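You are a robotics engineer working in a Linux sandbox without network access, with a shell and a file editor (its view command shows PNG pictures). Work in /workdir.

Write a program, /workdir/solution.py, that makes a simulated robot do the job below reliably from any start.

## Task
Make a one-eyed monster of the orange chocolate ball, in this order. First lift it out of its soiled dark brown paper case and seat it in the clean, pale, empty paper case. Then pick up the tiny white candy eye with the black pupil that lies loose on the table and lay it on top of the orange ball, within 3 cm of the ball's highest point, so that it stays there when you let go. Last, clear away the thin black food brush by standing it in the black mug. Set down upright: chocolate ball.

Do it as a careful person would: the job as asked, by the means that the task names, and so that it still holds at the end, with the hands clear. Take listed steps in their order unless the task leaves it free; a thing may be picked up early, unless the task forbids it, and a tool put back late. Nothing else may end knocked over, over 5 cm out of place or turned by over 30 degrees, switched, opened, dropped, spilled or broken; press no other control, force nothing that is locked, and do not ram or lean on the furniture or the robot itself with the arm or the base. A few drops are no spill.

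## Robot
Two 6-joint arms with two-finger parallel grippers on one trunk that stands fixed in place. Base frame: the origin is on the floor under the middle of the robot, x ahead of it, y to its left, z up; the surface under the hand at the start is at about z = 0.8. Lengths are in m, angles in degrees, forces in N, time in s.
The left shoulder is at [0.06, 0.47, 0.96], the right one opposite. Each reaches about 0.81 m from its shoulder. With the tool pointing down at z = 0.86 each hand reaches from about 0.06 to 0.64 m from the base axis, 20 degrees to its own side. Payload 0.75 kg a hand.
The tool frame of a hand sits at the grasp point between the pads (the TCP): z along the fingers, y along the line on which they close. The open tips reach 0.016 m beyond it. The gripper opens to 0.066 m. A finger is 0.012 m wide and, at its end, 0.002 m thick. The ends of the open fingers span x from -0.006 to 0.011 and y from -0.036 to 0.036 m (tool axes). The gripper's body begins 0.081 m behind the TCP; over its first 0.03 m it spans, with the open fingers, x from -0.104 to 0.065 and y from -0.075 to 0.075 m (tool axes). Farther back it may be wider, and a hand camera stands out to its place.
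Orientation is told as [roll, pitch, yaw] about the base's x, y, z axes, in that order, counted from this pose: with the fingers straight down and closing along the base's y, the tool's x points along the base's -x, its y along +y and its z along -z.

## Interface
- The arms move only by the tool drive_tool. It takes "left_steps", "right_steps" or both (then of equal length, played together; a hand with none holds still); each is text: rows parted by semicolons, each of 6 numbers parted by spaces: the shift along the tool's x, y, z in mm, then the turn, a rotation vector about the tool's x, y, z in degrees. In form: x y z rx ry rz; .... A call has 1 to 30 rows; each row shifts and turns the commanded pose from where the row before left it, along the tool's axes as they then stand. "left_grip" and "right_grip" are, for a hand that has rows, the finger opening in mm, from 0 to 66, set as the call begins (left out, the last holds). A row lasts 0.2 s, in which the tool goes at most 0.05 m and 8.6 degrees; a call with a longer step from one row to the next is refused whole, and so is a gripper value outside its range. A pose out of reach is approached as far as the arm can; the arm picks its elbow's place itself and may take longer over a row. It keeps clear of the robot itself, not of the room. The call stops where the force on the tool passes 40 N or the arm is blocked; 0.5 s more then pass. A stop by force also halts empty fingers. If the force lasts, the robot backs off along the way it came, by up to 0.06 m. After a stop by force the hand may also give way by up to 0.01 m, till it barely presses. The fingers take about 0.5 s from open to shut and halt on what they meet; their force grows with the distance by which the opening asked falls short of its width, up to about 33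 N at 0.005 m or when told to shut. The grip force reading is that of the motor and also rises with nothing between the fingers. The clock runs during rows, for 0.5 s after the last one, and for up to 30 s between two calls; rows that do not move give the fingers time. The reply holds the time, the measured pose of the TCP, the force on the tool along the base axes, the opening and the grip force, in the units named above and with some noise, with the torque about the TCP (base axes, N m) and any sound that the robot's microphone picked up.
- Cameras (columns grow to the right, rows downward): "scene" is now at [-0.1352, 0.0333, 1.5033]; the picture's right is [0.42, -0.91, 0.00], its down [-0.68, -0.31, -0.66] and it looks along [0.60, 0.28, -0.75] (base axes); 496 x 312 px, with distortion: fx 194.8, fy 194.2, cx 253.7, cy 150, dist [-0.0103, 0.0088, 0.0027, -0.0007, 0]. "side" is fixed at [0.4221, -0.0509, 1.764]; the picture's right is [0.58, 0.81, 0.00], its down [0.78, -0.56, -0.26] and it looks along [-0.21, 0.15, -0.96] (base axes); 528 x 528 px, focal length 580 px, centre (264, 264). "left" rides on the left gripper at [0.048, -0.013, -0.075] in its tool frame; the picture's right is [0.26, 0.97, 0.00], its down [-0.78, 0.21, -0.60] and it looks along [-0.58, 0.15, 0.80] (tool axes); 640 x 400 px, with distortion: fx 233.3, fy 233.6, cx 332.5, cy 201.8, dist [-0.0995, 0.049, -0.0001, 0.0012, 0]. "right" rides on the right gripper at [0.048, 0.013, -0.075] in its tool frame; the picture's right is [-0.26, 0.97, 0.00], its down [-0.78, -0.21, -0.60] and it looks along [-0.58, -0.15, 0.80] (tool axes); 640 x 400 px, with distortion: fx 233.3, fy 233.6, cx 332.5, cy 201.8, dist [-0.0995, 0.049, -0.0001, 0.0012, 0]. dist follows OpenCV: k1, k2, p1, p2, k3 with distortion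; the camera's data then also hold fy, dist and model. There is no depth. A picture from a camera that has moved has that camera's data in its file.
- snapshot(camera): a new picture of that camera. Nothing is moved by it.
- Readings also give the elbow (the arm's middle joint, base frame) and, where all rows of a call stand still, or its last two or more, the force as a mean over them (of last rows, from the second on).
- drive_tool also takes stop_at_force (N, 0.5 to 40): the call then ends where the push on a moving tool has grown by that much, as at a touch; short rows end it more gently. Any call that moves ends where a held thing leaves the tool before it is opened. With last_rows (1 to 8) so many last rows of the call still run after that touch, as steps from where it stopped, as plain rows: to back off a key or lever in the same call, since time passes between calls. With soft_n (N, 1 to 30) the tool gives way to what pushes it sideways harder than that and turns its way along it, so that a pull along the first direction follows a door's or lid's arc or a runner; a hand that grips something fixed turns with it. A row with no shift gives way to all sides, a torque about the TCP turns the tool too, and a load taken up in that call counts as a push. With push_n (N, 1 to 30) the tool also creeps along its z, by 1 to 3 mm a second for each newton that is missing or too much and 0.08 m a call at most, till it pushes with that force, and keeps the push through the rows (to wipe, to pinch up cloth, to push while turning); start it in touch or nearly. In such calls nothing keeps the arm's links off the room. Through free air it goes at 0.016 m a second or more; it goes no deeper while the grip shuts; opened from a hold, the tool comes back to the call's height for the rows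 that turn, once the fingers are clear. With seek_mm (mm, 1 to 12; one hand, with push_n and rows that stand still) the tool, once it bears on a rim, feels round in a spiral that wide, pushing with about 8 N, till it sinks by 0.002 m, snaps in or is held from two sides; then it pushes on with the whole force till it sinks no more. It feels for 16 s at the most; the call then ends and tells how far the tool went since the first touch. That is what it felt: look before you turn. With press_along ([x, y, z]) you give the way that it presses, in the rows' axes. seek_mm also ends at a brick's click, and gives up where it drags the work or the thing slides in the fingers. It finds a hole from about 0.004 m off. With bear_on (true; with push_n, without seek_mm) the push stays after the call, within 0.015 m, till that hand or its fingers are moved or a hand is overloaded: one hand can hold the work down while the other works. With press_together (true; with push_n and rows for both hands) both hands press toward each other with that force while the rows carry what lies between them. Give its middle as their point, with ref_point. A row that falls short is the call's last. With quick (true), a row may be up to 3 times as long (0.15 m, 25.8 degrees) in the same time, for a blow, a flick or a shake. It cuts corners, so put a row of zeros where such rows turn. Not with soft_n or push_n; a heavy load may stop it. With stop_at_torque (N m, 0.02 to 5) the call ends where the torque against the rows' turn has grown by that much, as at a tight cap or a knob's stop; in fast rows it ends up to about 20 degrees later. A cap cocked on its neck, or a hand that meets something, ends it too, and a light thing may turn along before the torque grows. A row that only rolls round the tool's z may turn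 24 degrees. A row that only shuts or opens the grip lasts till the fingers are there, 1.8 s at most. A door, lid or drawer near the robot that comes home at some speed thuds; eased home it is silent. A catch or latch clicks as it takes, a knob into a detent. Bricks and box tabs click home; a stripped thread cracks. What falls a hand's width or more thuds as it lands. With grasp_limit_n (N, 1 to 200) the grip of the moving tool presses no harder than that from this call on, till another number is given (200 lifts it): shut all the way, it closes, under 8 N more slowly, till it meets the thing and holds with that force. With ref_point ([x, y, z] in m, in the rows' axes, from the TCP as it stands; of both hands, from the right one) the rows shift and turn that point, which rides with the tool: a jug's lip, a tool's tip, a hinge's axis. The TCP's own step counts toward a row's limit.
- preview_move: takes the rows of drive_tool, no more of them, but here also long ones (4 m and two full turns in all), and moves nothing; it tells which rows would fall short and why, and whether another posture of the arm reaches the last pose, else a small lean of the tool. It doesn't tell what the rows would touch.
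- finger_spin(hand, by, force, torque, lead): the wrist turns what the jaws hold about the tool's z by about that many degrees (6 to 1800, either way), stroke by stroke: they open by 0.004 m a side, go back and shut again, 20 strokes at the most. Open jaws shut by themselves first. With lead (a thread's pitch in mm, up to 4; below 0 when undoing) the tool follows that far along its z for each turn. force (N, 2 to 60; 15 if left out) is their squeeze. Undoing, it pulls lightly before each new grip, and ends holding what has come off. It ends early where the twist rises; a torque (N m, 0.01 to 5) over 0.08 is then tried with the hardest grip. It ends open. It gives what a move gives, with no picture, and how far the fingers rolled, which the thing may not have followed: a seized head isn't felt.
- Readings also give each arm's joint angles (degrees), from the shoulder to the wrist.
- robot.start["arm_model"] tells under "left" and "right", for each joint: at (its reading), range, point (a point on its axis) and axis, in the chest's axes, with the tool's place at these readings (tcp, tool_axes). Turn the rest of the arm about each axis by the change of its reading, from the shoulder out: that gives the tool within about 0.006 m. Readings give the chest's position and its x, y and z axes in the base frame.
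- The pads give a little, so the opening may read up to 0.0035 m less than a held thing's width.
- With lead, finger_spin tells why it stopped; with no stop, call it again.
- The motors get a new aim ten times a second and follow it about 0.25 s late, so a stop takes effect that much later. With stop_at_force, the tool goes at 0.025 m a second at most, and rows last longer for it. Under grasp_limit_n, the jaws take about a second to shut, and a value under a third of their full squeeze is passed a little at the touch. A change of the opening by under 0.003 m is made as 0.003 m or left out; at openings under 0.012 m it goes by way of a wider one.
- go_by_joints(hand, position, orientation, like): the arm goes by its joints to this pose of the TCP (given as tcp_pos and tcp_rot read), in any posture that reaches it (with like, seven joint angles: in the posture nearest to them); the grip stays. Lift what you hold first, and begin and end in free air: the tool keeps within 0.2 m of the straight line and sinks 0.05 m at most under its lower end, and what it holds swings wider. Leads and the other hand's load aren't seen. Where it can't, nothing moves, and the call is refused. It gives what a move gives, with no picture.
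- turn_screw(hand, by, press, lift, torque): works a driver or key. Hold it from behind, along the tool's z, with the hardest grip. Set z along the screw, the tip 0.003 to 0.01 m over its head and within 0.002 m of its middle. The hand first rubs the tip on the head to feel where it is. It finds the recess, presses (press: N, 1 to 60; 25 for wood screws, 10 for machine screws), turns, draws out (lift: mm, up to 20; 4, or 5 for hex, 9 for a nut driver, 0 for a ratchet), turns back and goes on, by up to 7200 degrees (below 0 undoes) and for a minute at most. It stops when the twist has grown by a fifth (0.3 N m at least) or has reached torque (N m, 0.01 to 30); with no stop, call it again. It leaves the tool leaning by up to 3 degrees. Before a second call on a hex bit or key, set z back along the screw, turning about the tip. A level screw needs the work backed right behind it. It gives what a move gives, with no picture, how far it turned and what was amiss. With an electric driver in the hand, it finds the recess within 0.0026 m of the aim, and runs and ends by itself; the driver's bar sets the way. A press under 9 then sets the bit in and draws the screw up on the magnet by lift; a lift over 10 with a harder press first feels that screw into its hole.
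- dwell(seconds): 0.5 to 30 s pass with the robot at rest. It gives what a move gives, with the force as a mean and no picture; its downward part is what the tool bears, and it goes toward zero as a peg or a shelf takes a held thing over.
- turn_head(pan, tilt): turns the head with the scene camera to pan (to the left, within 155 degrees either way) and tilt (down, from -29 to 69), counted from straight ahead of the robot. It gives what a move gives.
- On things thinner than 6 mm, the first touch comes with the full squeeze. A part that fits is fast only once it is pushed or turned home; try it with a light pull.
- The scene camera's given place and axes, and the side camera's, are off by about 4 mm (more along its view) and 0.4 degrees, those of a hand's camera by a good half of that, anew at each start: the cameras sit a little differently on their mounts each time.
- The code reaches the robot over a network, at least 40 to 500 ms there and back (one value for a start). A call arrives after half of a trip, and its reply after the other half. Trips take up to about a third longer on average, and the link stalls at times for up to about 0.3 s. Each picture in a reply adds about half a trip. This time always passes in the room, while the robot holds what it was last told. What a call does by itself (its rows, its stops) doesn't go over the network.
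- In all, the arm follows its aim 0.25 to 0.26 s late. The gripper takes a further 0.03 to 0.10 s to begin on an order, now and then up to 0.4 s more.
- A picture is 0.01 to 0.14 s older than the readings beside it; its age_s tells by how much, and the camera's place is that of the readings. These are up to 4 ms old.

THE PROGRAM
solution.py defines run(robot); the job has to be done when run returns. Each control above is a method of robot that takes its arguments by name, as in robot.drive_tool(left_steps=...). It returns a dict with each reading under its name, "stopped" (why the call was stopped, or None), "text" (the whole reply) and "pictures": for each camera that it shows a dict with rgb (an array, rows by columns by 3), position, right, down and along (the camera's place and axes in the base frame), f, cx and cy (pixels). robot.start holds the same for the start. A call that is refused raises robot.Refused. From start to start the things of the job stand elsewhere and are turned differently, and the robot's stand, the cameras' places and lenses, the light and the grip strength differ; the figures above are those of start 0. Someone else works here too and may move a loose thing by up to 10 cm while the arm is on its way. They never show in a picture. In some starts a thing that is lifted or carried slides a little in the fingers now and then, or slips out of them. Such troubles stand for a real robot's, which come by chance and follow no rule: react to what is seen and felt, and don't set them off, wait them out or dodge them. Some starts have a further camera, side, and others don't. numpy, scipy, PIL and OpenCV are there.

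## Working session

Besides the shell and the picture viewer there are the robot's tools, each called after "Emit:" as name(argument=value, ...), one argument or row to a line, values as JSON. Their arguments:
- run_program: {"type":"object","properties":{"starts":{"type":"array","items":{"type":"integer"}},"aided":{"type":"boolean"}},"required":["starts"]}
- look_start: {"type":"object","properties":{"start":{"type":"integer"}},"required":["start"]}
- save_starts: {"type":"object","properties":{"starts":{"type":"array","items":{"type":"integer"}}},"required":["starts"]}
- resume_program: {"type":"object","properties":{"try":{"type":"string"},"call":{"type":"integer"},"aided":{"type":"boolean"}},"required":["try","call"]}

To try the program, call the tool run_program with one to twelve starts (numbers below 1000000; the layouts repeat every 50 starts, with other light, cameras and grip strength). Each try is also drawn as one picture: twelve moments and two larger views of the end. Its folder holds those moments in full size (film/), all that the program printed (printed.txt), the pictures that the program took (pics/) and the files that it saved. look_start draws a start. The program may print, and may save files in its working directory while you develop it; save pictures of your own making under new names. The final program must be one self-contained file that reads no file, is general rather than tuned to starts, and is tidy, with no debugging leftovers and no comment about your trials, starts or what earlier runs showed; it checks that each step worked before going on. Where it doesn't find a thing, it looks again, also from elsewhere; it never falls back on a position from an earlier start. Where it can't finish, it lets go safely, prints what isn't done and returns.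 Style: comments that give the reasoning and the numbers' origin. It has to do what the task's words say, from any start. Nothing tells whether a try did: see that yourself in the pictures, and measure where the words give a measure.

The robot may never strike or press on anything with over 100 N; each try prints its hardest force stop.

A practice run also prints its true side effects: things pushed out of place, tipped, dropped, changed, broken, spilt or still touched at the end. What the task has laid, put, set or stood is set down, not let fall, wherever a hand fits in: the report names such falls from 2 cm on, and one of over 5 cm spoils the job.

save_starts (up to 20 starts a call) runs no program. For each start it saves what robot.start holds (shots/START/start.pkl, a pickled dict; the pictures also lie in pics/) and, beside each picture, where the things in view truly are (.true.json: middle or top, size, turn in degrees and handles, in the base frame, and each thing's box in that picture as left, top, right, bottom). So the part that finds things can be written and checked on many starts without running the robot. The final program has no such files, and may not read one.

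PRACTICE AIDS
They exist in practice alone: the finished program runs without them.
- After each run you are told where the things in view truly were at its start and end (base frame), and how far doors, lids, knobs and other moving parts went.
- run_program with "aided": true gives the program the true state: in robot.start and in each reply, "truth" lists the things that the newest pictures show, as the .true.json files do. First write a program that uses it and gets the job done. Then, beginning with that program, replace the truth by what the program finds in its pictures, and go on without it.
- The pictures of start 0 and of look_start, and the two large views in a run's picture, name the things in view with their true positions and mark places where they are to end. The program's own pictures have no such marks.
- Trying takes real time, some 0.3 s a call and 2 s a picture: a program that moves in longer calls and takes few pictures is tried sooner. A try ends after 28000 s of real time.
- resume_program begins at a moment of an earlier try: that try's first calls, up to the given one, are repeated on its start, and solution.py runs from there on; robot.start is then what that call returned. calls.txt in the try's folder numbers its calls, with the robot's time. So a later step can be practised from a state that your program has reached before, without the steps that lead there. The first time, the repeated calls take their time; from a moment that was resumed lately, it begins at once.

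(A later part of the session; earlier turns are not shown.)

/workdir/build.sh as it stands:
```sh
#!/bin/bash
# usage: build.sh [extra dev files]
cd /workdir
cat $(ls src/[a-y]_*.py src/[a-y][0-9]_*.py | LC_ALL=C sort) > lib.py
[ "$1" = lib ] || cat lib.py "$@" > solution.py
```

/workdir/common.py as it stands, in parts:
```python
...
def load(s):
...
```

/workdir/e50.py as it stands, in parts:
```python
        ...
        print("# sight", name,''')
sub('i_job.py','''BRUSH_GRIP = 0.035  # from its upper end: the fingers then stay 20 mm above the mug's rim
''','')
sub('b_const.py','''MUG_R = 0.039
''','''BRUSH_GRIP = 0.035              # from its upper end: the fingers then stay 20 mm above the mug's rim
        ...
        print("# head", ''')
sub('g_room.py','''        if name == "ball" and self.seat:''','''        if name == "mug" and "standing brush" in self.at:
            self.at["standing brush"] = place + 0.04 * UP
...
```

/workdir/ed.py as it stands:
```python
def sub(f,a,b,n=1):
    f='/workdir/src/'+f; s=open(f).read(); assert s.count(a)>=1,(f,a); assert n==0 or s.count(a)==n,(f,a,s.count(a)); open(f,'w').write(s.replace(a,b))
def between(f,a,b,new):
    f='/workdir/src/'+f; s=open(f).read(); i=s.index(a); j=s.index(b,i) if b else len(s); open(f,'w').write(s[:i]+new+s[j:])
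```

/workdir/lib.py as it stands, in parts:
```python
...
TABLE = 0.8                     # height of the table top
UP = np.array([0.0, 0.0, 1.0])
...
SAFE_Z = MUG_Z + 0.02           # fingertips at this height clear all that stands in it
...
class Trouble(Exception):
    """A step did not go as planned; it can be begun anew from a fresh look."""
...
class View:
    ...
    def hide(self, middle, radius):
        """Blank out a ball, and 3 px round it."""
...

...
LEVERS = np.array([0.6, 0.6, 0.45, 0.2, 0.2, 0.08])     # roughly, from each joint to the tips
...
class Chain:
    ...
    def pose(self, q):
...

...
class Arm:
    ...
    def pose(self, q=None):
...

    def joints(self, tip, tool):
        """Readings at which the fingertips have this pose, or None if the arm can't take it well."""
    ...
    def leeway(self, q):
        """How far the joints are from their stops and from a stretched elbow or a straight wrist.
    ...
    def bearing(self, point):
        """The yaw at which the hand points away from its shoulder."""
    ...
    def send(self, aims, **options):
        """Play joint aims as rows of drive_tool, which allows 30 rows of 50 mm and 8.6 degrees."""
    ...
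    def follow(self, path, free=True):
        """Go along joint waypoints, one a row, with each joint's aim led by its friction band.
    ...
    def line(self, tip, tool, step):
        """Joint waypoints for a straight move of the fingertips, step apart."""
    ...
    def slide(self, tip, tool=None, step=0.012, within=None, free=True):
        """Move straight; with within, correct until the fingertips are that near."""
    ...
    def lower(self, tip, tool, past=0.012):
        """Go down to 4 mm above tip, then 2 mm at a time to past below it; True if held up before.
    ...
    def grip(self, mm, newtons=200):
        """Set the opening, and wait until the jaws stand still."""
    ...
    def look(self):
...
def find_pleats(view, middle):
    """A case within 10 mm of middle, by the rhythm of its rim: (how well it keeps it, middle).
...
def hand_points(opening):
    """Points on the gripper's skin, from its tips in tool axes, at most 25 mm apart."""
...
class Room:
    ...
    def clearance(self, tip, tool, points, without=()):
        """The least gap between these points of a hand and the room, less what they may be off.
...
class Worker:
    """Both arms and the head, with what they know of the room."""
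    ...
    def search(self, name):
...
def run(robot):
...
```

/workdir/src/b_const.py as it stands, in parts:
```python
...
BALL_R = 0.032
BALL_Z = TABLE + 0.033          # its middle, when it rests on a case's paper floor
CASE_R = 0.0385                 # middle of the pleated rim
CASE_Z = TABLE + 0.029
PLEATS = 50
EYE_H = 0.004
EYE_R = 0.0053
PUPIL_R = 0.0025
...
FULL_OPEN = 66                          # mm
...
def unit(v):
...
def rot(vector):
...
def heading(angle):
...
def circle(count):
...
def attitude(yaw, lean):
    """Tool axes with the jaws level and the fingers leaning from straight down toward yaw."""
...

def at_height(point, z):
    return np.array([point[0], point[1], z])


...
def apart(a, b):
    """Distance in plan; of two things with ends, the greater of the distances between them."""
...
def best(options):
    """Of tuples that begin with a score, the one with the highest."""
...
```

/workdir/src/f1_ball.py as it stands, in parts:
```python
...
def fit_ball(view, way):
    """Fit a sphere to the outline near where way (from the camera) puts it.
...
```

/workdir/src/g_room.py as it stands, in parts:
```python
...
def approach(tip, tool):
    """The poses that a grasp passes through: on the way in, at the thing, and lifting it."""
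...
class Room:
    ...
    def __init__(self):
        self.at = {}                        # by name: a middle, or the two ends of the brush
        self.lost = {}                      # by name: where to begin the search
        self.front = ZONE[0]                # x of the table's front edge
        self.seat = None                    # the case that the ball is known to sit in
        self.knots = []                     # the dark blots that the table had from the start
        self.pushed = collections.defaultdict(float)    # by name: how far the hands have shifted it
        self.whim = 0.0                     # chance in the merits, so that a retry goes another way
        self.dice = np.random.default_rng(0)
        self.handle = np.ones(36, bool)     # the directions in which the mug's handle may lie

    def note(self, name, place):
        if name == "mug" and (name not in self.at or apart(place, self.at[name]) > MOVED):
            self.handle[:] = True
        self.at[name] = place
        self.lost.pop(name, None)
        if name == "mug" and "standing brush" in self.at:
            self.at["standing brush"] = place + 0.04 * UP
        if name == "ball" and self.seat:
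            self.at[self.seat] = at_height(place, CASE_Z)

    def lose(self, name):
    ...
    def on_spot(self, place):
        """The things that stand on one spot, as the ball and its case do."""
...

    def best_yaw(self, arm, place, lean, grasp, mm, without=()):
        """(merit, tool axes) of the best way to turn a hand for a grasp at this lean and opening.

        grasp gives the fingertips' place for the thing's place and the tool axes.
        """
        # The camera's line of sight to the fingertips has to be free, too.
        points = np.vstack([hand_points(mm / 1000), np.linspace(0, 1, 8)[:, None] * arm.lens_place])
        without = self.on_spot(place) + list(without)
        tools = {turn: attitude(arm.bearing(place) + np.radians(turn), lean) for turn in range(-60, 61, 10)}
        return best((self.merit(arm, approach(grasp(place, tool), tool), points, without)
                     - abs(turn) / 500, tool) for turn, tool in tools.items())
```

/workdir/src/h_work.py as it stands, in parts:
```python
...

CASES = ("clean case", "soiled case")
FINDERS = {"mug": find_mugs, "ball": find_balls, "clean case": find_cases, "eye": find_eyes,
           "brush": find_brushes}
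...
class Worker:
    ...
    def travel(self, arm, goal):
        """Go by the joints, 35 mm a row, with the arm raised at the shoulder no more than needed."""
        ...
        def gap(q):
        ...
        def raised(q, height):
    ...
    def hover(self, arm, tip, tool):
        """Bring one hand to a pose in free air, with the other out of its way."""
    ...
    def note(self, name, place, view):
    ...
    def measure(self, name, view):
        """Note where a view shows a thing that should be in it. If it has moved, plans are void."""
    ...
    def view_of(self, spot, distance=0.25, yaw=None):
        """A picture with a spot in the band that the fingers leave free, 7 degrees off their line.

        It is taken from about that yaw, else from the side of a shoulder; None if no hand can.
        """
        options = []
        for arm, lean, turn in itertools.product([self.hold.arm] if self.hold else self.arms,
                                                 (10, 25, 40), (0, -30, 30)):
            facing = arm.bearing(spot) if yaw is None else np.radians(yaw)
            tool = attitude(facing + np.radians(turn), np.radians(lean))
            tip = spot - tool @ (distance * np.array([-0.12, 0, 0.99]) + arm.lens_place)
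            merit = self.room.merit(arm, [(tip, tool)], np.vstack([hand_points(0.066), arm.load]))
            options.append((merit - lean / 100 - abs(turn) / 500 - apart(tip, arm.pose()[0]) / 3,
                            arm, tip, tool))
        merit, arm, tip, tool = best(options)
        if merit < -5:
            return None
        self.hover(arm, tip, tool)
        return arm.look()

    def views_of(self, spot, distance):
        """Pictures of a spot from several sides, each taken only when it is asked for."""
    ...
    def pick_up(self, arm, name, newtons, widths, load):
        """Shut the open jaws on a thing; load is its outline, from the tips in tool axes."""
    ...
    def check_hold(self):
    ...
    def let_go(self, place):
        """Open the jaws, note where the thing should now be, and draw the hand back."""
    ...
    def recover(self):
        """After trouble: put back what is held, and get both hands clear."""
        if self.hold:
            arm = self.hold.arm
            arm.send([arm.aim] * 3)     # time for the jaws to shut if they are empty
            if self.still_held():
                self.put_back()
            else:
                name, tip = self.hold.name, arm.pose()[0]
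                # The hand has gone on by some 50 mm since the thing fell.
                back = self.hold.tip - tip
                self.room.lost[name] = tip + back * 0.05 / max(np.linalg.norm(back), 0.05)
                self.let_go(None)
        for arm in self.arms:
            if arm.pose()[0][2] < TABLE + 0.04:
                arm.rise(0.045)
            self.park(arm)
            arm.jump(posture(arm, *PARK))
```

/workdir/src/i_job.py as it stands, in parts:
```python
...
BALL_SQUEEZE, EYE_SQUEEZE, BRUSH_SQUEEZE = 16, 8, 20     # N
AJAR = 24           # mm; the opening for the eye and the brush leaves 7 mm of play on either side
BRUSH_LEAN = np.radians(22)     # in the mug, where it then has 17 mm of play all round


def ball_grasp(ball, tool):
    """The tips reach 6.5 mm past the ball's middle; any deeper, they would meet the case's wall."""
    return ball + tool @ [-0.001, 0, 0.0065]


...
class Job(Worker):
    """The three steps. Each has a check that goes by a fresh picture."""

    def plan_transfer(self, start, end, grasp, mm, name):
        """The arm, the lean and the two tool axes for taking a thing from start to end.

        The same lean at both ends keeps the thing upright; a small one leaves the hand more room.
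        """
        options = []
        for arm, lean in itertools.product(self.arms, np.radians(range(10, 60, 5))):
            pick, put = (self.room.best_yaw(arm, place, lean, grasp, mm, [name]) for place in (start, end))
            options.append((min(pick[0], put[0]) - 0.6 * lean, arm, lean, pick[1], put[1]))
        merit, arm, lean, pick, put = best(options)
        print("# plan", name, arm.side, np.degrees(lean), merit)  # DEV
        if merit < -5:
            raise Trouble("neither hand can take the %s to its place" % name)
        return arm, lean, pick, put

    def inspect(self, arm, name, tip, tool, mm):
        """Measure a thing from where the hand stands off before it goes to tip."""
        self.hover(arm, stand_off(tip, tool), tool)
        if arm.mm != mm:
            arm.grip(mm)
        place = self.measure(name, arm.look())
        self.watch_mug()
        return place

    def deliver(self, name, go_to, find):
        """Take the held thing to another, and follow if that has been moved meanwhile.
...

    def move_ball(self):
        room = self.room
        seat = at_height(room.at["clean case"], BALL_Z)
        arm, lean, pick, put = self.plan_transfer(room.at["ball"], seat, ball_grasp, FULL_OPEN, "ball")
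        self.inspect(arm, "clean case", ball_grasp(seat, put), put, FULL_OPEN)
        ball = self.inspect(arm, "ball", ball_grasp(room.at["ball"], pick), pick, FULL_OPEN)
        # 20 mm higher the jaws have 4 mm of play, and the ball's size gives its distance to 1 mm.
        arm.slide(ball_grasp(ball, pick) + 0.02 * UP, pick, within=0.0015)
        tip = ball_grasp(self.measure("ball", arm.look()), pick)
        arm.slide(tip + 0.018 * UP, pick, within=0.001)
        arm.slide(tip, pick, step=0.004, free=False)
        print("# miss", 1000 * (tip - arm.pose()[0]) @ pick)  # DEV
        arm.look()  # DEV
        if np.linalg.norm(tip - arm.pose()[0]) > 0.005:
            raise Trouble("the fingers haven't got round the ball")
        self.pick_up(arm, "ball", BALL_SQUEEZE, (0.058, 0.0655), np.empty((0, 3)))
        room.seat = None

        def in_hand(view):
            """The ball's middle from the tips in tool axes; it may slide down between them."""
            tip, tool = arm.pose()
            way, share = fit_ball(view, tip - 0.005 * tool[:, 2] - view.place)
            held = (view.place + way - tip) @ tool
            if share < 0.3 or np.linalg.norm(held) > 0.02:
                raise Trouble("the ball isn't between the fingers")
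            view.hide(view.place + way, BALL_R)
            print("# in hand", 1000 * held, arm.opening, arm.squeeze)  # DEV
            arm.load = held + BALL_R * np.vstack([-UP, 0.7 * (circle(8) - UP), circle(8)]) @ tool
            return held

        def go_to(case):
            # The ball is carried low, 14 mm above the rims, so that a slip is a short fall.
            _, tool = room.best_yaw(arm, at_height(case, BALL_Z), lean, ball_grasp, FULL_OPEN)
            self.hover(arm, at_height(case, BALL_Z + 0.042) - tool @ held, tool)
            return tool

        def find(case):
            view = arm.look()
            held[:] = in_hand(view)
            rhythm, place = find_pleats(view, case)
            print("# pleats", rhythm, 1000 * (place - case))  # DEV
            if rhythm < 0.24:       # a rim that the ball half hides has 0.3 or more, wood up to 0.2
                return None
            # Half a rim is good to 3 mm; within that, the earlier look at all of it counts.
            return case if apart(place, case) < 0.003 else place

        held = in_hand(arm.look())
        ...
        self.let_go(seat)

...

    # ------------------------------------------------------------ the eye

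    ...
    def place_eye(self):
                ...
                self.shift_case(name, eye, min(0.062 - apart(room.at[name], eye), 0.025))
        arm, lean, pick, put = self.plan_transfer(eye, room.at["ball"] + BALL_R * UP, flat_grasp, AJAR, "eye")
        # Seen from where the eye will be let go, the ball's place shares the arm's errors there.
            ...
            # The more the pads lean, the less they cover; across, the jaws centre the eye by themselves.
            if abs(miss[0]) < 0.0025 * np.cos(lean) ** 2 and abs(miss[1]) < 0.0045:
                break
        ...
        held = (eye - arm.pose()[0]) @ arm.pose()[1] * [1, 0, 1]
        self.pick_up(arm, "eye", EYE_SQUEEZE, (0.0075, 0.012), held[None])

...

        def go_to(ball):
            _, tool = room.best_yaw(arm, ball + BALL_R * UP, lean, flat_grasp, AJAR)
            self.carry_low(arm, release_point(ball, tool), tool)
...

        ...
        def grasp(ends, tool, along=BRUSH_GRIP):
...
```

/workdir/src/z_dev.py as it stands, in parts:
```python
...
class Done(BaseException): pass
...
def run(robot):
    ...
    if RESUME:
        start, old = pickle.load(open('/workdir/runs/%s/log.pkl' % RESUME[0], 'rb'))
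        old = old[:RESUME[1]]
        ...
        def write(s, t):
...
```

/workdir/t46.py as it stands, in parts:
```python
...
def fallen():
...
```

```bash
cd /workdir && cat > t62.py <<'EOF'
import glob,pickle,re,sys,numpy as np
rows=[]
for d in sorted(sum((glob.glob('runs/%s_start*'%b) for b in sys.argv[1:]),[])):
    try: out=open(d+'/out.txt').read(); start,log=pickle.load(open(d+'/log.pkl','rb'))
    except Exception: continue
    lean=miss=None
    for l in out.split('\n'):
        if 'plan eye' in l: lean=round(float(l.split()[5]))
        if 'eye miss' in l: miss=float(re.search(r'\[\s*(\S+)',l).group(1))
        if 'grip eye' in l:
            n=int(l.split()[0]); w,f=map(float,l.split()[4:6]); res='ok'
            for name,kw,r in log[n:n+3]:
                if 'left_grip' in kw or 'right_grip' in kw: break
                if isinstance(r,dict) and 'left the tool' in (r.get('stopped') or ''): res='OUT'+r['stopped'].split()[3]
            if w>0.007: rows.append((w,f,lean,miss,res,d[6:8]+'_'+d.split('start')[1]))
rows.sort()
print(' | '.join('%.1f %.0fN l%d m%.0f %s %s'%(r[0]*1000,*r[1:]) for r in rows if r[4]!='ok' or r[0]<0.0093))
print([(w,sum(1 for r in rows if r[0]==w)) for w in sorted({r[0] for r in rows})])
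EOF
python -W ignore t62.py 015 016 017 018 019 020 021 022
```

```text
7.5 15N l35 m0 ok 21_2 | 8.1 13N l35 m0 OUT5 22_31 | 8.3 19N l15 m-2 OUT3 22_29 | 8.4 8N l30 m-1 OUT4 22_31 | 8.5 7N l35 m-1 OUT4 20_9 | 8.5 8N l35 m-1 OUT4 20_9 | 8.6 15N l25 m-0 ok 22_27 | 8.7 7N l30 m0 OUT15 22_23 | 8.7 14N l20 m1 ok 20_2 | 8.7 18N l15 m0 ok 16_14 | 8.8 13N l20 m-2 ok 15_3 | 8.8 15N l15 m-2 ok 22_26 | 8.9 7N l30 m-0 ok 20_9 | 8.9 9N l20 m0 ok 20_2 | 8.9 12N l10 m-0 ok 19_11 | 8.9 16N l10 m1 ok 15_11 | 9.0 9N l20 m-0 ok 19_6 | 9.0 9N l20 m-2 OUT12 16_19 | 9.0 13N l15 m-0 ok 18_3 | 9.0 14N l10 m0 ok 19_6 | 9.0 15N l10 m-2 ok 15_10 | 9.0 16N l10 m-1 OUT8 16_15 | 9.0 16N l30 m0 ok 21_6 | 9.1 7N l20 m1 ok 16_17 | 9.2 7N l20 m-0 OUT11 17_19 | 9.2 8N l30 m0 OUT3 21_2 | 9.2 8N l25 m0 ok 21_6 | 9.2 11N l15 m-0 ok 20_6 | 9.2 11N l10 m-2 ok 15_6 | 9.2 11N l10 m1 ok 22_30 | 9.2 12N l10 m0 ok 15_7 | 9.2 12N l20 m-0 OUT10 16_13 | 9.2 12N l10 m1 ok 22_30 | 9.2 13N l10 m-1 ok 19_9 | 9.2 13N l10 m0 ok 20_9 | 9.2 13N l30 m-2 ok 21_9 | 9.2 14N l25 m1 ok 22_34 | 9.2 14N l10 m2 ok 19_9 | 9.2 14N l15 m-0 ok 15_12 | 9.2 14N l10 m0 ok 21_9 | 9.2 14N l35 m-0 ok 20_9 | 9.2 15N l10 m-1 ok 16_16 | 9.2 17N l10 m2 ok 20_11 | 9.2 17N l25 m1 OUT16 18_19 | 9.3 13N l30 m-1 OUT10 19_2 | 9.5 8N l10 m0 OUT10 17_15 | 9.7 8N l15 m2 OUT6 15_3
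[(0.0075, 1), (0.0081, 1), (0.0083, 1), (0.0084, 1), (0.0085, 2), (0.0086, 1), (0.0087, 3), (0.0088, 2), (0.0089, 4), (0.009, 7), (0.0091, 1), (0.0092, 20), (0.0093, 6), (0.0094, 5), (0.0095, 10), (0.0096, 13), (0.0097, 3), (0.0099, 2), (0.01, 2), (0.0102, 1), (0.0155, 1)]
```

```bash
cd /workdir && python -W ignore ev.py 022_start23 60 300 | sed 's/[0-9]* eye on ball[^|]*| //g'; python t60.py 022_start23:175-215 | awk '$5!="" ' | cut -c4-140 | awk 'NR%1==0' | tail -22
```

```text
65 plan eye left 29 0.51 | 73 sight eye [[-2.11 -3.35 -0. ]] | 76 sight eye [[ 0.07 -0.28 -0. ] [-3.63 5.87 0. ]] | 85 eye miss [ 1.89 -0.52 -1.09] 801 [0.33 0.43] | 95 eye miss [ 0.46 -0.56 -0.27] 801 [0.30 0.43] | 96 EYE [401, -110, 802, 0] d[211, 105] | 97 grip eye 0.00 7.3 | 98 EYE [469, 55, 802, 180] d[34, 95] | 98 Trouble: the left arm was stopped: stopped in row 15 left hand: the he | 106 search eye [0.41 [469 60 804 ]] | 115 CASE [507, 95, 814, 0] | 117 plan eye right 45 0.05 | 126 sight eye [[1. 0.2 0. ]] | 131 sight eye [[3.4 4.2 0. ]] | 139 eye miss [ 9.84 -2.84 -9.84] 804 [0.53 0.50] | 149 eye miss [ 0.1 -1.2 -0.1] 804 [0.45 0.49] | 150 EYE [466, 58, 806, 162] d[55, 98] | 151 grip eye 0.00 12 | 152 EYE [510, 92, 871, 162] d[4, 135] | 155 EYE [511, 118, 806, 64] d[23, 161] | 259 CASE [510, 81, 815, 0] | 263 EYE [516, 104, 806, 63] d[23, 148] | 279 Giving up: the eye is nowhere to be seen | 282 Not done: laying the eye on the ball; standing the brush in the mug
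180 t335.1 rows 9  0.0009 0.1 [414, 67, 964] B [509, 93, 833] 0 E 
182 t337.7 rows 7  0.0009 0.0 [437, 191, 972] B [509, 93, 833] 0 E 
184 t340.2 rows 7  0.0009 0.1 [535, 90, 948] B [509, 93, 833] 0 E 
186 t343.3 rows 10  0.0009 0.1 [545, 185, 963] B [509, 93, 833] 0 E 
188 t348.0 rows 18  0.0009 0.0 [305, 445, 1064] B [509, 93, 833] 0 E [511, 118, 806] 64 
189 t352.4 rows 19  0.0243 0.0 [363, -6, 976] B [509, 93, 833] 0 E [511, 118, 806] 64 
191 t357.4 rows 19  0.0243 0.1 [301, -356, 1065] B [509, 93, 833] 0 E [511, 118, 806] 64 
192 t361.0 rows 15  0.0009 0.1 [358, 192, 974] B [509, 93, 833] 0 E [511, 118, 806] 64 
194 t363.9 rows 9  0.0009 0.2 [284, 30, 972] B [509, 93, 833] 0 E 
196 t369.3 rows 21  0.0009 0.0 [306, 444, 1067] B [509, 93, 833] 0 E 
197 t373.5 rows 18  0.0243 0.1 [512, -168, 974] B [509, 93, 833] 0 E 
199 t378.3 rows 18  0.0243 0.0 [300, -358, 1060] B [509, 93, 833] 0 E 
200 t382.3 rows 17  0.0009 0.0 [284, 191, 974] B [509, 93, 833] 0 E 
202 t386.3 rows 14  0.0009 0.1 [515, 354, 974] B [509, 93, 833] 0 E 
204 t390.5 rows 15  0.0009 0.0 [304, 445, 1065] B [509, 93, 833] 0 E 
205 t393.9 rows 14  0.0243 0.0 [424, -163, 975] B [509, 93, 833] 0 E 
207 t397.8 rows 14  0.0243 0.1 [301, -355, 1063] B [509, 93, 833] 0 E 
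208 t400.6 rows 11  0.0009 0.0 [433, 350, 972] B [509, 93, 833] 0 E 
210 t404.0 rows 11  0.0009 0.0 [305, 445, 1064] B [509, 93, 833] 0 E 
211 t407.9 rows 17  0.0243 0.0 [554, -190, 960] B [509, 93, 833] 0 E 
213 t412.6 rows 17  0.0243 0.1 [300, -355, 1061] B [509, 93, 833] 0 E 
214 t417.2 rows 20  0.0009 0.1 [595, 352, 972] B [509, 93, 833] 0 E 
```

```bash
cd /workdir && grep -v "# touch\|mug contrast\|sight mug" runs/022_start28/out.txt | sed 's/array//g;s/np.float64//g' | cut -c1-120 | sed -n '8,16p;38,60p'; python t60.py 022_start28:44-52 | cut -c1-90;  python -W ignore pw.py 3 440 022_start28:44-48,131
```

```text
 34 # plan ball right 40.0 0.541120979521361
 36 # sight clean case [([-1.41,  1.08,  0.  ])]
 39 # sight ball [([-1.14,  1.29,  1.17]), ([-1.14,  1.29,  1.17]), ([-1.18,  1.29,  1.19])]
 42 # sight ball [([-0.32,  0.43,  0.39]), ([-0.32,  0.44,  0.38]), ([-0.32,  0.44,  0.39])]
 44 # miss [0.11 0.25 0.05]
 47 # grip ball 0.062 13.7
 48 Trouble: the ball isn't between the fingers
 60 # plan ball right 40.0 0.541120979521361
 62 # sight clean case [([ 0.15, -0.63,  0.  ])]
117 # eye on ball 0.25721925 [-6.02  1.   35.48]
119 # plan brush left 0.5299363693910606 -1 1 10
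121 # sight brush [([-0.75, -2.01,  0.  , -1.28, -2.  ,  0.  ])]
124 # brush nearby 0.77914345 [-0.5   0.01  0.  ]
132 # grip brush 0.0055 19.4
132 # plan standing 0.85
132 Trouble: the left arm finds no free way
148 # plan brush left 0.5216389407544111 -1 1 10
150 # sight brush [([1.7 , 2.49, 0.  , 1.5 , 2.49, 0.  ])]
153 # brush nearby 0.7710067 [-0.5   0.01  0.  ]
161 # grip brush 0.0055 19.7
161 # plan standing 0.85
161 Trouble: the left arm finds no free way
174 # plan brush left 0.5655785177873899 -1 -1 0
176 # sight brush [([ 3.17, -3.52,  0.  ,  2.57, -3.5 ,  0.  ])]
179 # brush nearby 0.64535785 [ 1.   -0.02 -0.  ]
187 # grip brush 0.0055 20.3
187 # plan standing 1.0681520132977906
200 # brush in mug 0.51924264
202 # sight ball [([-0.15,  0.03, -0.23]), ([-0.15,  0.03, -0.23]), ([-0.15,  0.03, -0.22])]
202 # eye on ball 0.26618704 [-6.02  1.   35.48]
205 All done.
28 44 t114.9 rows 8  0.0658 0.0 [482, -101, 841] B [480, -90, 833] 0 E 
28 46 t117.7 rows 4 0 0.062 13.9 [483, -101, 841] B [480, -90, 833] 0 E 
28 47 t119.1 rows 2  0.062 13.7 [483, -101, 841] B [480, -90, 833] 0 E 
28 49 t121.4 rows 3  0.062 14.0 [483, -101, 841] B [480, -90, 833] 0 E 
28 50 t123.4 rows 5  0.062 13.0 [483, -101, 846] B [481, -90, 839] 0 E 
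28 51 t125.0 rows 3  0.062 13.4 [483, -101, 844] B [481, -90, 836] 1 E 
28 52 t126.6 rows 3  0.062 13.7 [484, -101, 842] B [482, -90, 835] 1 E 
```

View /workdir/pics/a.png

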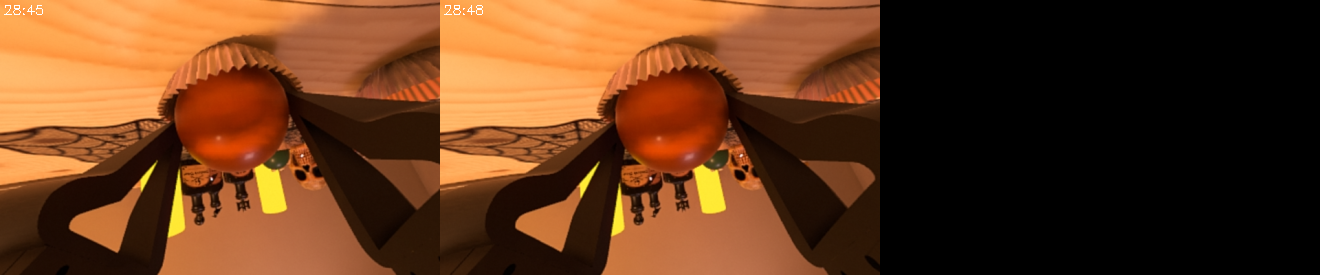

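```bash
cd /workdir && cat > rpl.py <<'EOF'
# replay a logged run offline with lib.py; replay(run, upto) returns the Job as it stood after call upto
import pickle,sys,io,contextlib,lib
from lib import *
class Stop(BaseException): pass
def replay(run,upto,quiet=True):
    start,log=pickle.load(open('/workdir/runs/%s/log.pkl'%run,'rb')); k=[0]; J=[]
    class R:
        class Refused(Exception): pass
        def __getattr__(s,name):
            def call(**kw):
                if k[0]>=upto: raise Stop
                assert log[k[0]][0]==name,(k[0],name,log[k[0]][0]); k[0]+=1; return log[k[0]-1][2]
            return call
    R.start=start
    init=Worker.__init__
    def i2(self,r): init(self,r); J.append(self)
    Worker.__init__=i2
    try:
        with contextlib.redirect_stdout(io.StringIO() if quiet else sys.stdout): lib.run(R())
    except Stop: pass
    Worker.__init__=init
    return J[0]
np.set_printoptions(precision=1,suppress=True,linewidth=200)
EOF
cat > t63.py <<'EOF'
from rpl import *
tr=Worker.travel
def t2(self,arm,goal):
    try: return tr(self,arm,goal)
    except Trouble as e:
        pts=np.vstack([hand_points(arm.opening),arm.load]); g=lambda q:1000*self.room.clearance(*arm.pose(q),pts)
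        print(e,np.degrees(arm.q),np.degrees(goal),1000*arm.pose()[0],1000*arm.pose(goal)[0],g(arm.q),g(goal),np.degrees(arm.chain.limits.T),file=sys.stderr)
        tip,tool=arm.pose(); print([round(g(arm.line(tip+0.01*k*UP,tool,1)[-1])) for k in range(1,16)],file=sys.stderr)
        print([(round(g(q)),round(np.degrees(arm.leeway(q)))) for q in np.linspace(arm.q,goal,8)],1000*arm.load[[0,-1]],file=sys.stderr); raise Stop
Worker.travel=t2
replay('022_start28',140)
EOF
timeout 300 python -W ignore t63.py
```

```text
the left arm finds no free way [ 56.2  44.   70.   -7.2  75.7 144.8] [ 54.5  33.8  63.  -52.3 113.8 -68.5] [354.5  67.7 800.4] [ 429.8  219.3 1028.3] -4.930474188249111 19.193179621593828 [[-175. -104.    2. -175. -105. -175.]
 [ 175.   70.  178.  175.  126.  175.]]
[5, 15, 16, 16, 16, 16, 16, 16, 16, 18, 22, 29, 37, 46, 55]
[(-5, 22), (-32, 23), (13, 25), (14, 26), (15, 25), (32, 19), (20, 14), (19, 8)] [[  36.5    0.1   -8.6]
 [-114.2   -0.4   17.9]]
```

```bash
cd /workdir && python -W ignore - <<'EOF'
import pickle
start,log=pickle.load(open('runs/022_start24/log.pkl','rb'))
print([t for t in log[56][2]['truth'] if t['name']=='chocolate bomb'])
EOF
cat > e51.py <<'EOF'
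from ed import *
# straight lift first where needed
between('h_work.py','        (tip, tool), lift = arm.pose(), [arm.q]','        raise Trouble("the %s arm finds no free way"','''        (tip, tool), lift = arm.pose(), [arm.q]
        for floor in (TABLE + 0.018, TABLE + 0.06, SAFE_Z):
            while len(lift) < 16 and (gap(lift[-1]) < 0 or arm.pose(lift[-1])[0][2] < floor):
                lift.append(arm.line(tip + 0.01 * len(lift) * UP, tool, 1)[-1])
            start = lift[-1]
            enough = min(0.02, gap(start), gap(goal)) - 0.002
            # A load is kept low, so that a slip is a short fall; else the way leads over anything.
            lowest = min(arm.pose(start)[0][2], arm.pose(goal)[0][2]) if self.hold else SAFE_Z
            for height in np.arange(lowest, 1.2, 0.012):
                marks = np.array([start] + [raised(q, height) for q in np.linspace(start, goal, 7)] + [goal])
                gone = np.r_[0, np.cumsum(np.abs(np.diff(marks, axis=0) * LEVERS).max(1))]
                stops = np.linspace(0, gone[-1], int(gone[-1] / 0.035) + 2)[1:]
                path = np.column_stack([np.interp(stops, gone, joint) for joint in marks.T])
                if all(arm.leeway(q) > -np.radians(3.5) and gap(q) >= enough for q in path):
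                    return arm.follow(lift[1:] + list(path))
''')
EOF
python e51.py && ./build.sh lib && cat > t63.py <<'EOF'
from rpl import *
import time
J=replay('022_start28',132); print('raised' if J.troubled else 'found a way')
EOF
timeout 300 python -W ignore t63.py
```

```text
[{'name': 'chocolate bomb', 'centre': [0.43, -0.021, 0.833], 'size': [0.064, 0.064, 0.064], 'yaw': -84.0, 'tilt': 42, 'foot_top_z': [0.779, 0.886]}]
found a way
```

```bash
cd /workdir && cat > e52.py <<'EOF'
from ed import *
sub('b_const.py','''def at_height(point, z):''','''def lean_of(tool):
    return np.arcsin(-tool[2, 0])


def tilt_of(base):
    """How far from upright a thing is whose base faces this way."""
    return np.arccos(np.clip(-base[2], -1, 1))


def at_height(point, z):''')
sub('b_const.py','''CASE_R = 0.0385 ''','''FOOT_R = 0.012                  # of the flat foot that it stands on
FOOT_TILT = 2 * np.arctan(FOOT_R / BALL_R)      # tipped over, it rests on its side and the foot's edge
CASE_R = 0.0385 ''')
between('g_room.py','    def best_yaw(self',None,'''    def grasps(self, arm, place, lean, grasp, mm, without=()):
        """(merit, tool axes) for each way to turn a hand for a grasp at this lean and opening.

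        grasp gives the fingertips' place for the thing's place and the tool axes.
        """
        # The camera's line of sight to the fingertips has to be free, too.
        points = np.vstack([hand_points(mm / 1000), np.linspace(0, 1, 8)[:, None] * arm.lens_place])
        without = self.on_spot(place) + list(without)
        tools = {turn: attitude(arm.bearing(place) + np.radians(turn), lean) for turn in range(-60, 61, 10)}
        return [(self.merit(arm, approach(grasp(place, tool), tool), points, without) - abs(turn) / 500, tool)
                for turn, tool in tools.items()]


''')
sub('g_room.py','''        self.knots = [] ''','''        self.foot = -UP                     # the way that the ball's foot faces, as far as is known
        self.upright = True                 # false from a fall until the ball is set upright again
        self.knots = [] ''')
between('i_job.py','    def plan_transfer(self','    def inspect(self','''    def plan_transfer(self, name, start, end, grasp, mm, cost, base=-UP):
        """The arm and the two tool axes for taking a thing, whose base faces this way, to end.

        cost is given the hand's lean at start and the thing's tilt at end.
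        """
        room, options = self.room, []
        for arm in self.arms:
            picks = [pick for lean in LEANS for pick in room.grasps(arm, start, lean, grasp, mm, [name])]
            puts = [best(room.grasps(arm, end, lean, grasp, mm, [name])) for lean in LEANS]
            options += [(0.8 * min(first, last) + 0.1 * (first + last)
                         - cost(lean_of(pick), tilt_of(put @ pick.T @ base)), arm, pick, put)
                        for first, pick in picks for last, put in puts if min(first, last) > -5]
        if not options:
            raise Trouble("neither hand can take the %s to its place" % name)
        merit, arm, pick, put = best(options)
        print("# plan", name, arm.side, np.degrees(lean_of(pick)), merit, round(np.degrees(lean_of(put))), round(np.degrees(tilt_of(put @ pick.T @ base))))  # DEV
        return arm, pick, put

''')
sub('i_job.py','''def ball_grasp(ball, tool):''','''LEANS = np.radians(range(10, 60, 5))    # at more, the gripper's body would meet the table


def ball_cost(lean, tilt):
    """A small lean leaves the hand more room. From 20 degrees on, the ball would tip over."""
    return 0.6 * lean + (tilt / np.radians(12)) ** 2


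def eye_cost(lean, tilt):
    """Beyond a lean of 20 degrees the pads barely reach the eye's rim; it may land a little tilted."""
    return 0.6 * lean + 3 * max(lean - np.radians(20), 0) + (tilt / np.radians(22)) ** 2


def ball_grasp(ball, tool):''')
sub('i_job.py','''22)     # in the mug, where it then has 17 mm of play all round


LEANS''','''22)     # in the mug, where it then has 17 mm of play all round
LEANS''')
between('i_job.py','    def move_ball(self):','    # ------------------------------------------------------------ the eye','''    def move_ball(self):
        """Take the ball to the clean case, or, if it lies tilted in there, turn it in its place."""
        room = self.room
        seat = at_height(room.at["clean case"], BALL_Z)
        arm, pick, put = self.plan_transfer("ball", room.at["ball"], seat, ball_grasp, FULL_OPEN,
                                            ball_cost, room.foot)
        if room.seat != "clean case":
            self.inspect(arm, "clean case", ball_grasp(seat, put), put, FULL_OPEN)
        ball = self.inspect(arm, "ball", ball_grasp(room.at["ball"], pick), pick, FULL_OPEN)
        # 20 mm higher the jaws have 4 mm of play, and the ball's size gives its distance to 1 mm.
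        arm.slide(ball_grasp(ball, pick) + 0.02 * UP, pick, within=0.0015)
        ball = self.measure("ball", arm.look())
        tip = ball_grasp(ball, pick)
        arm.slide(tip + 0.018 * UP, pick, within=0.001)
        arm.slide(tip, pick, step=0.004, free=False)
        print("# miss", 1000 * (tip - arm.pose()[0]) @ pick)  # DEV
        if np.linalg.norm(tip - arm.pose()[0]) > 0.005:
            raise Trouble("the fingers haven't got round the ball")
        held, foot = (ball - arm.pose()[0]) @ pick * [1, 0, 1], room.foot @ pick
        skin = BALL_R * np.vstack([UP, -UP, circle(8), 0.7 * (circle(8) - UP), 0.7 * (circle(8) + UP)]) @ pick
        self.pick_up(arm, "ball", BALL_SQUEEZE, (0.058, 0.0655), held + skin)
        room.seat = None

        def look_at_hand():
            """Note where the ball is between the fingers, for it may slide; the picture without it."""
            view, (tip, tool) = arm.look(), arm.pose()
            way, share = fit_ball(view, tip + tool @ held - view.place)
            if share > 0.3 and np.linalg.norm(view.place + way - tip) < 0.02:
                held[:] = (view.place + way - tip) @ tool
                arm.load = held + skin
            view.hide(tip + tool @ held, BALL_R)
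            print("# in hand", 1000 * held, arm.opening, arm.squeeze, share)  # DEV
            return view

        def go_to(case):
            # The ball is carried low, 14 mm above the rims, so that a slip is a short fall.
            _, tool = best(room.grasps(arm, at_height(case, BALL_Z), lean_of(put), ball_grasp, FULL_OPEN))
            self.hover(arm, at_height(case, BALL_Z + 0.042) - tool @ held, tool)
            return tool

        def find(case):
            rhythm, place = find_pleats(look_at_hand(), case)
            print("# pleats", rhythm, 1000 * (place - case))  # DEV
            if rhythm < 0.24:       # a rim that the ball half hides has 0.3 or more, wood up to 0.2
                return None
            # Half a rim is good to 3 mm; within that, the earlier look at all of it counts.
            return case if apart(place, case) < 0.003 else place

        if not room.upright:
            seat = at_height(room.at["clean case"], BALL_Z)
            foot = self.see_foot(seat + 0.055 * UP, held, foot)
            _, put = best((merit - ball_cost(0, tilt_of(tool @ foot)), tool) for lean in LEANS
                          for merit, tool in room.grasps(arm, seat, lean, ball_grasp, FULL_OPEN) if merit > -5)
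            print("# foot", foot, np.degrees(lean_of(put)), np.degrees(tilt_of(put @ foot)))  # DEV
        case, put = self.deliver("clean case", go_to, find)
        room.note("clean case", case)
        seat = at_height(case, BALL_Z)
        arm.slide(seat + 0.016 * UP - put @ held, put, step=0.008, within=0.003)
        look_at_hand()
        if not arm.lower(seat - put @ held, put):
            raise Trouble("the ball meets nothing to rest on")
        self.let_go(seat)
        # Within 15 degrees it drops onto its foot; else it may roll on, but keeps the direction.
        room.upright = tilt_of(put @ foot) < np.radians(15)
        room.foot = -UP if room.upright else rot(max(tilt_of(put @ foot), FOOT_TILT) * unit(np.cross(put @ foot, UP))) @ -UP

    def see_foot(self, place, held, guess):
        """Show the held ball's underside to the other hand; the way its foot faces in tool axes."""
        room, arm = self.room, self.hold.arm
        other = self.arms[arm is self.arms[0]]

        def poses(hand, offset):
            """The ways in which a hand can have place at an offset from its tips."""
            points = np.vstack([hand_points(hand.opening), hand.load])
            tools = [attitude(hand.bearing(place) + np.radians(turn), np.radians(lean))
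                     for turn in range(-60, 61, 15) for lean in range(20, 91, 5)]
            return [(place - tool @ offset, tool) for tool in tools
                    if room.merit(hand, [(place - tool @ offset, tool)], points) > 0.2]

        pairs = [(-(shown[1] @ guess) @ (seeing[1] @ SIGHT), shown, seeing)
                 for shown, seeing in itertools.product(poses(arm, held), poses(other, 0.2 * SIGHT + other.lens_place))
                 if shown[1][:, 2] @ seeing[1][:, 2] < 0.2]     # the hands face each other
        if not pairs:
            raise Trouble("neither hand can see under the ball")
        facing, shown, seeing = best(pairs)
        self.hover(arm, *shown)
        self.check_hold()
        self.travel(other, other.joints(*seeing))
        view, tool = other.look(), arm.pose()[1]
        way, share = fit_ball(view, place - view.place)
        clearness, foot = find_foot(view, view.place + way)
        print("# see foot", np.degrees([np.arccos(facing), lean_of(shown[1]), lean_of(seeing[1])]), share, 1000 * (view.place + way - place), clearness, foot)  # DEV
        if clearness < 0.1:     # then it is tipped away from the camera
            foot = rot(FOOT_TILT * unit(np.cross(tool @ guess, way))) @ tool @ guess
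        return foot @ tool

    def find_seat(self):
        """See which case the ball is in, if any, after it has been set down or has fallen."""
        room = self.room
        for view in self.views_of(room.at["ball"], 0.18):
            ball = self.measure("ball", view)
            view.hide(ball, BALL_R)
            rhythm, case = find_pleats(view, ball)
            print("# seated", rhythm, 1000 * (case - ball), ball[2])  # DEV
            # The case leaves the ball 4 mm of play. Lace, too, stays under this much rhythm.
            if rhythm > 0.32 and apart(case, ball) < 0.008:
                room.seat = min(CASES, key=lambda name: apart(room.at[name], ball))
                return room.note("ball", ball)
        room.seat, ball = "table", room.at["ball"]
        # On the table it needs 70 mm from a case's axis, so a case that was nearer has been moved.
        if apart(room.at["soiled case"], ball) < 0.07:
            room.at["soiled case"] = at_height(ball + 0.07 * unit(room.at["soiled case"] - ball), CASE_Z)
        if apart(room.at["clean case"], ball) < 0.065:
            raise room.lose("clean case")

    def ball_is_seated(self):
        if self.room.seat is None:
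            self.find_seat()
        return self.room.seat == "clean case" and self.room.upright

''')
sub('g_room.py','if name == "ball" and self.seat:','if name == "ball" and self.seat in CASES:')
sub('g_room.py','''# the case that the ball is known to sit in''','''# the case that the ball sits in, or "table", if known''')
sub('h_work.py','''CASES = ("clean case", "soiled case")
''','''SIGHT = unit(np.array([-0.12, 0, 0.99]))    # from a hand's camera through the band that its fingers leave free

''')
sub('b_const.py','''PLEATS = 50
''','''PLEATS = 50
CASES = ("clean case", "soiled case")
''')
sub('h_work.py','distance * np.array([-0.12, 0, 0.99]) + arm.lens_place','distance * SIGHT + arm.lens_place')
sub('h_work.py','''                self.let_go(None)
        for arm in self.arms:''','''                if name == "ball":
                    self.room.foot, self.room.upright = -UP, False
                self.let_go(None)
        for arm in self.arms:''')
sub('i_job.py','''        arm, lean, pick, put = self.plan_transfer(eye, room.at["ball"] + BALL_R * UP, flat_grasp, AJAR, "eye")''','''        arm, pick, put = self.plan_transfer("eye", eye, room.at["ball"] + BALL_R * UP, flat_grasp, AJAR, eye_cost)''')
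sub('i_job.py','np.cos(lean) ** 2','np.cos(lean_of(pick)) ** 2')
sub('i_job.py','_, tool = room.best_yaw(arm, ball + BALL_R * UP, lean, flat_grasp, AJAR)','_, tool = best(room.grasps(arm, ball + BALL_R * UP, lean_of(put), flat_grasp, AJAR))')
sub('i_job.py','''        self.pick_up(arm, "eye", EYE_SQUEEZE, (0.0075, 0.012), held[None])''','''        # The pads give 1.4 mm. A narrower hold is up on the eye's dome, and would soon slip off it.
        self.pick_up(arm, "eye", EYE_SQUEEZE, (0.0086 - 0.002 * room.whim, 0.012), held[None])''')
s=open('src/f1_ball.py').read()
open('src/f1_ball.py','w').write(s+'''def find_foot(view, ball):
    return 0.0, -UP


''')
EOF
python e52.py && cat > x4.py <<'EOF'


# test hook: carries of the ball are cut short on purpose
_deliver = Job.deliver
DROPS, EVERY = 2, 3
def _drop(self, name, go_to, find):
    k = self.__dict__.setdefault('carries', 0)
    if name != 'clean case': return _deliver(self, name, go_to, find)
    self.carries += 1
    if k >= DROPS * EVERY: raise Done
    if k and not self.room.upright and k % EVERY: return _deliver(self, name, go_to, find)
    arm = self.hold.arm; rng = np.random.default_rng(int(abs(arm.pose()[0][0] * 1e6)) + k)
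    tip, tool = arm.pose(); ball = self.hold.place; other = max((self.room.at[c] for c in CASES), key=lambda c: apart(c, ball))
    way = unit(at_height(other - ball, 0)); far = rng.uniform(0.0, 0.06)
    self.hover(arm, at_height(self.hold.tip + far * way, self.hold.tip[2] + 0.042), tool)
    try:
        arm.send(arm.line(arm.pose()[0] + 0.06 * way, tool, 0.02), **{arm.side + '_grip': 66})
    except Trouble: pass
    arm.grip(0)
    raise Trouble('TEST drop')
Job.deliver = _drop
Job.place_eye = lambda self: (_ for _ in ()).throw(Done())
EOF
./build.sh src/z_dev.py x4.py && cat > t64.py <<'EOF'
from rpl import *
J=replay('022_start24',34); a=J.arms[1]; r=J.room
import time;t=time.process_time()
seat=at_height(r.at['clean case'],BALL_Z)
J.plan_transfer('ball',r.at['ball'],seat,ball_grasp,66,ball_cost,r.foot); print(time.process_time()-t)
for az in range(0,360,45):
    J.plan_transfer('ball',seat,seat,ball_grasp,66,ball_cost,rot(FOOT_TILT*heading(np.radians(az)))@-UP)
EOF
timeout 300 python -W ignore t64.py
```

```text
# plan ball left 24.999999999999996 0.7382006122008404 25 0
0.9210125159999976
# plan ball left 10.0 0.7517037541404756 50 3
# plan ball left 10.0 0.8460111171291262 50 1
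# plan ball left 10.0 0.7697037541404756 50 3
# plan ball left 10.0 -1.616785912298854 45 19
# plan ball left 45.0 0.09447500194627145 10 7
# plan ball left 55.0 -0.10362107481281724 15 7
# plan ball left 50.0 0.35482473366183653 10 3
# plan ball left 45.0 -1.977305055217663 10 19
```

```bash
cd /workdir && ls && wc -l src/*.py && cat build.sh dev.sh x4.py
```

```text
allv.py
build.sh
caserows.pkl
common.py
dev.sh
disc.pkl
e1.py
e40.py
e41.py
e42.py
e43.py
e44.py
e45.py
e46.py
e47.py
e48.py
e49.py
e50.py
e51.py
e52.py
ed.py
ev.py
fallen.pkl
fallen2.pkl
fing.py
fing2.py
fingfit.pkl
handviews.pkl
hv.py
jl.py
lg.py
lib.py
map.npy
mont.py
mugrows.pkl
mugviews.pkl
offl.py
old
pics
plot.py
pm.py
poses.pkl
pv.py
pw.py
rp.py
rpl.py
runs
shots
sm.py
solution.py
src
start0
t1.py
t10.py
t11.py
t12.py
t13.py
t14.py
t15.py
t16.py
t17.py
t18.py
t19.py
t2.py
t20.py
t21.py
t22.py
t23.py
t24.py
t25.py
t26.py
t27.py
t28.py
t29.py
t3.py
t30.py
t31.py
t32.py
t33.py
t34.py
t35.py
t36.py
t37.py
t38.py
t39.py
t4.py
t40.py
t41.py
t42.py
t43.py
t44.py
t45.py
t46.py
t47.py
t48.py
t49.py
t5.py
t50.py
t51.py
t52.py
t53.py
t54.py
t55.py
t56.py
t6.py
t60.py
t61.py
t62.py
t63.py
t64.py
t7.py
t8.py
t9.py
tmap.py
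vis0.py
x1.py
x2.py
x3.py
x4.py
    17 src/a_head.py
   117 src/b_const.py
   124 src/c_view.py
   294 src/d_arm.py
   139 src/e_cal.py
    78 src/f1_ball.py
    75 src/f2_eye.py
   134 src/f3_case.py
   102 src/f4_brush.py
   126 src/g_room.py
   298 src/h_work.py
   518 src/i_job.py
    49 src/z_dev.py
  2071 total
#!/bin/bash
# usage: build.sh [extra dev files]
cd /workdir
cat $(ls src/[a-y]_*.py src/[a-y][0-9]_*.py | LC_ALL=C sort) > lib.py
[ "$1" = lib ] || cat lib.py "$@" > solution.py
#!/bin/bash
# dev.sh [try call [experiment file]]
cd /workdir; ./build.sh src/z_dev.py $3
[ -n "$1" ] && sed -i "s/^RESUME = None/RESUME = ('$1', $2)/" solution.py
python -c "import ast;ast.parse(open('solution.py').read())"


# test hook: carries of the ball are cut short on purpose
_deliver = Job.deliver
DROPS, EVERY = 2, 3
def _drop(self, name, go_to, find):
    k = self.__dict__.setdefault('carries', 0)
    if name != 'clean case': return _deliver(self, name, go_to, find)
    self.carries += 1
    if k >= DROPS * EVERY: raise Done
    if k and not self.room.upright and k % EVERY: return _deliver(self, name, go_to, find)
    arm = self.hold.arm; rng = np.random.default_rng(int(abs(arm.pose()[0][0] * 1e6)) + k)
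    tip, tool = arm.pose(); ball = self.hold.place; other = max((self.room.at[c] for c in CASES), key=lambda c: apart(c, ball))
    way = unit(at_height(other - ball, 0)); far = rng.uniform(0.0, 0.06)
    self.hover(arm, at_height(self.hold.tip + far * way, self.hold.tip[2] + 0.042), tool)
    try:
        arm.send(arm.line(arm.pose()[0] + 0.06 * way, tool, 0.02), **{arm.side + '_grip': 66})
    except Trouble: pass
    arm.grip(0)
    raise Trouble('TEST drop')
Job.deliver = _drop
Job.place_eye = lambda self: (_ for _ in ()).throw(Done())
```

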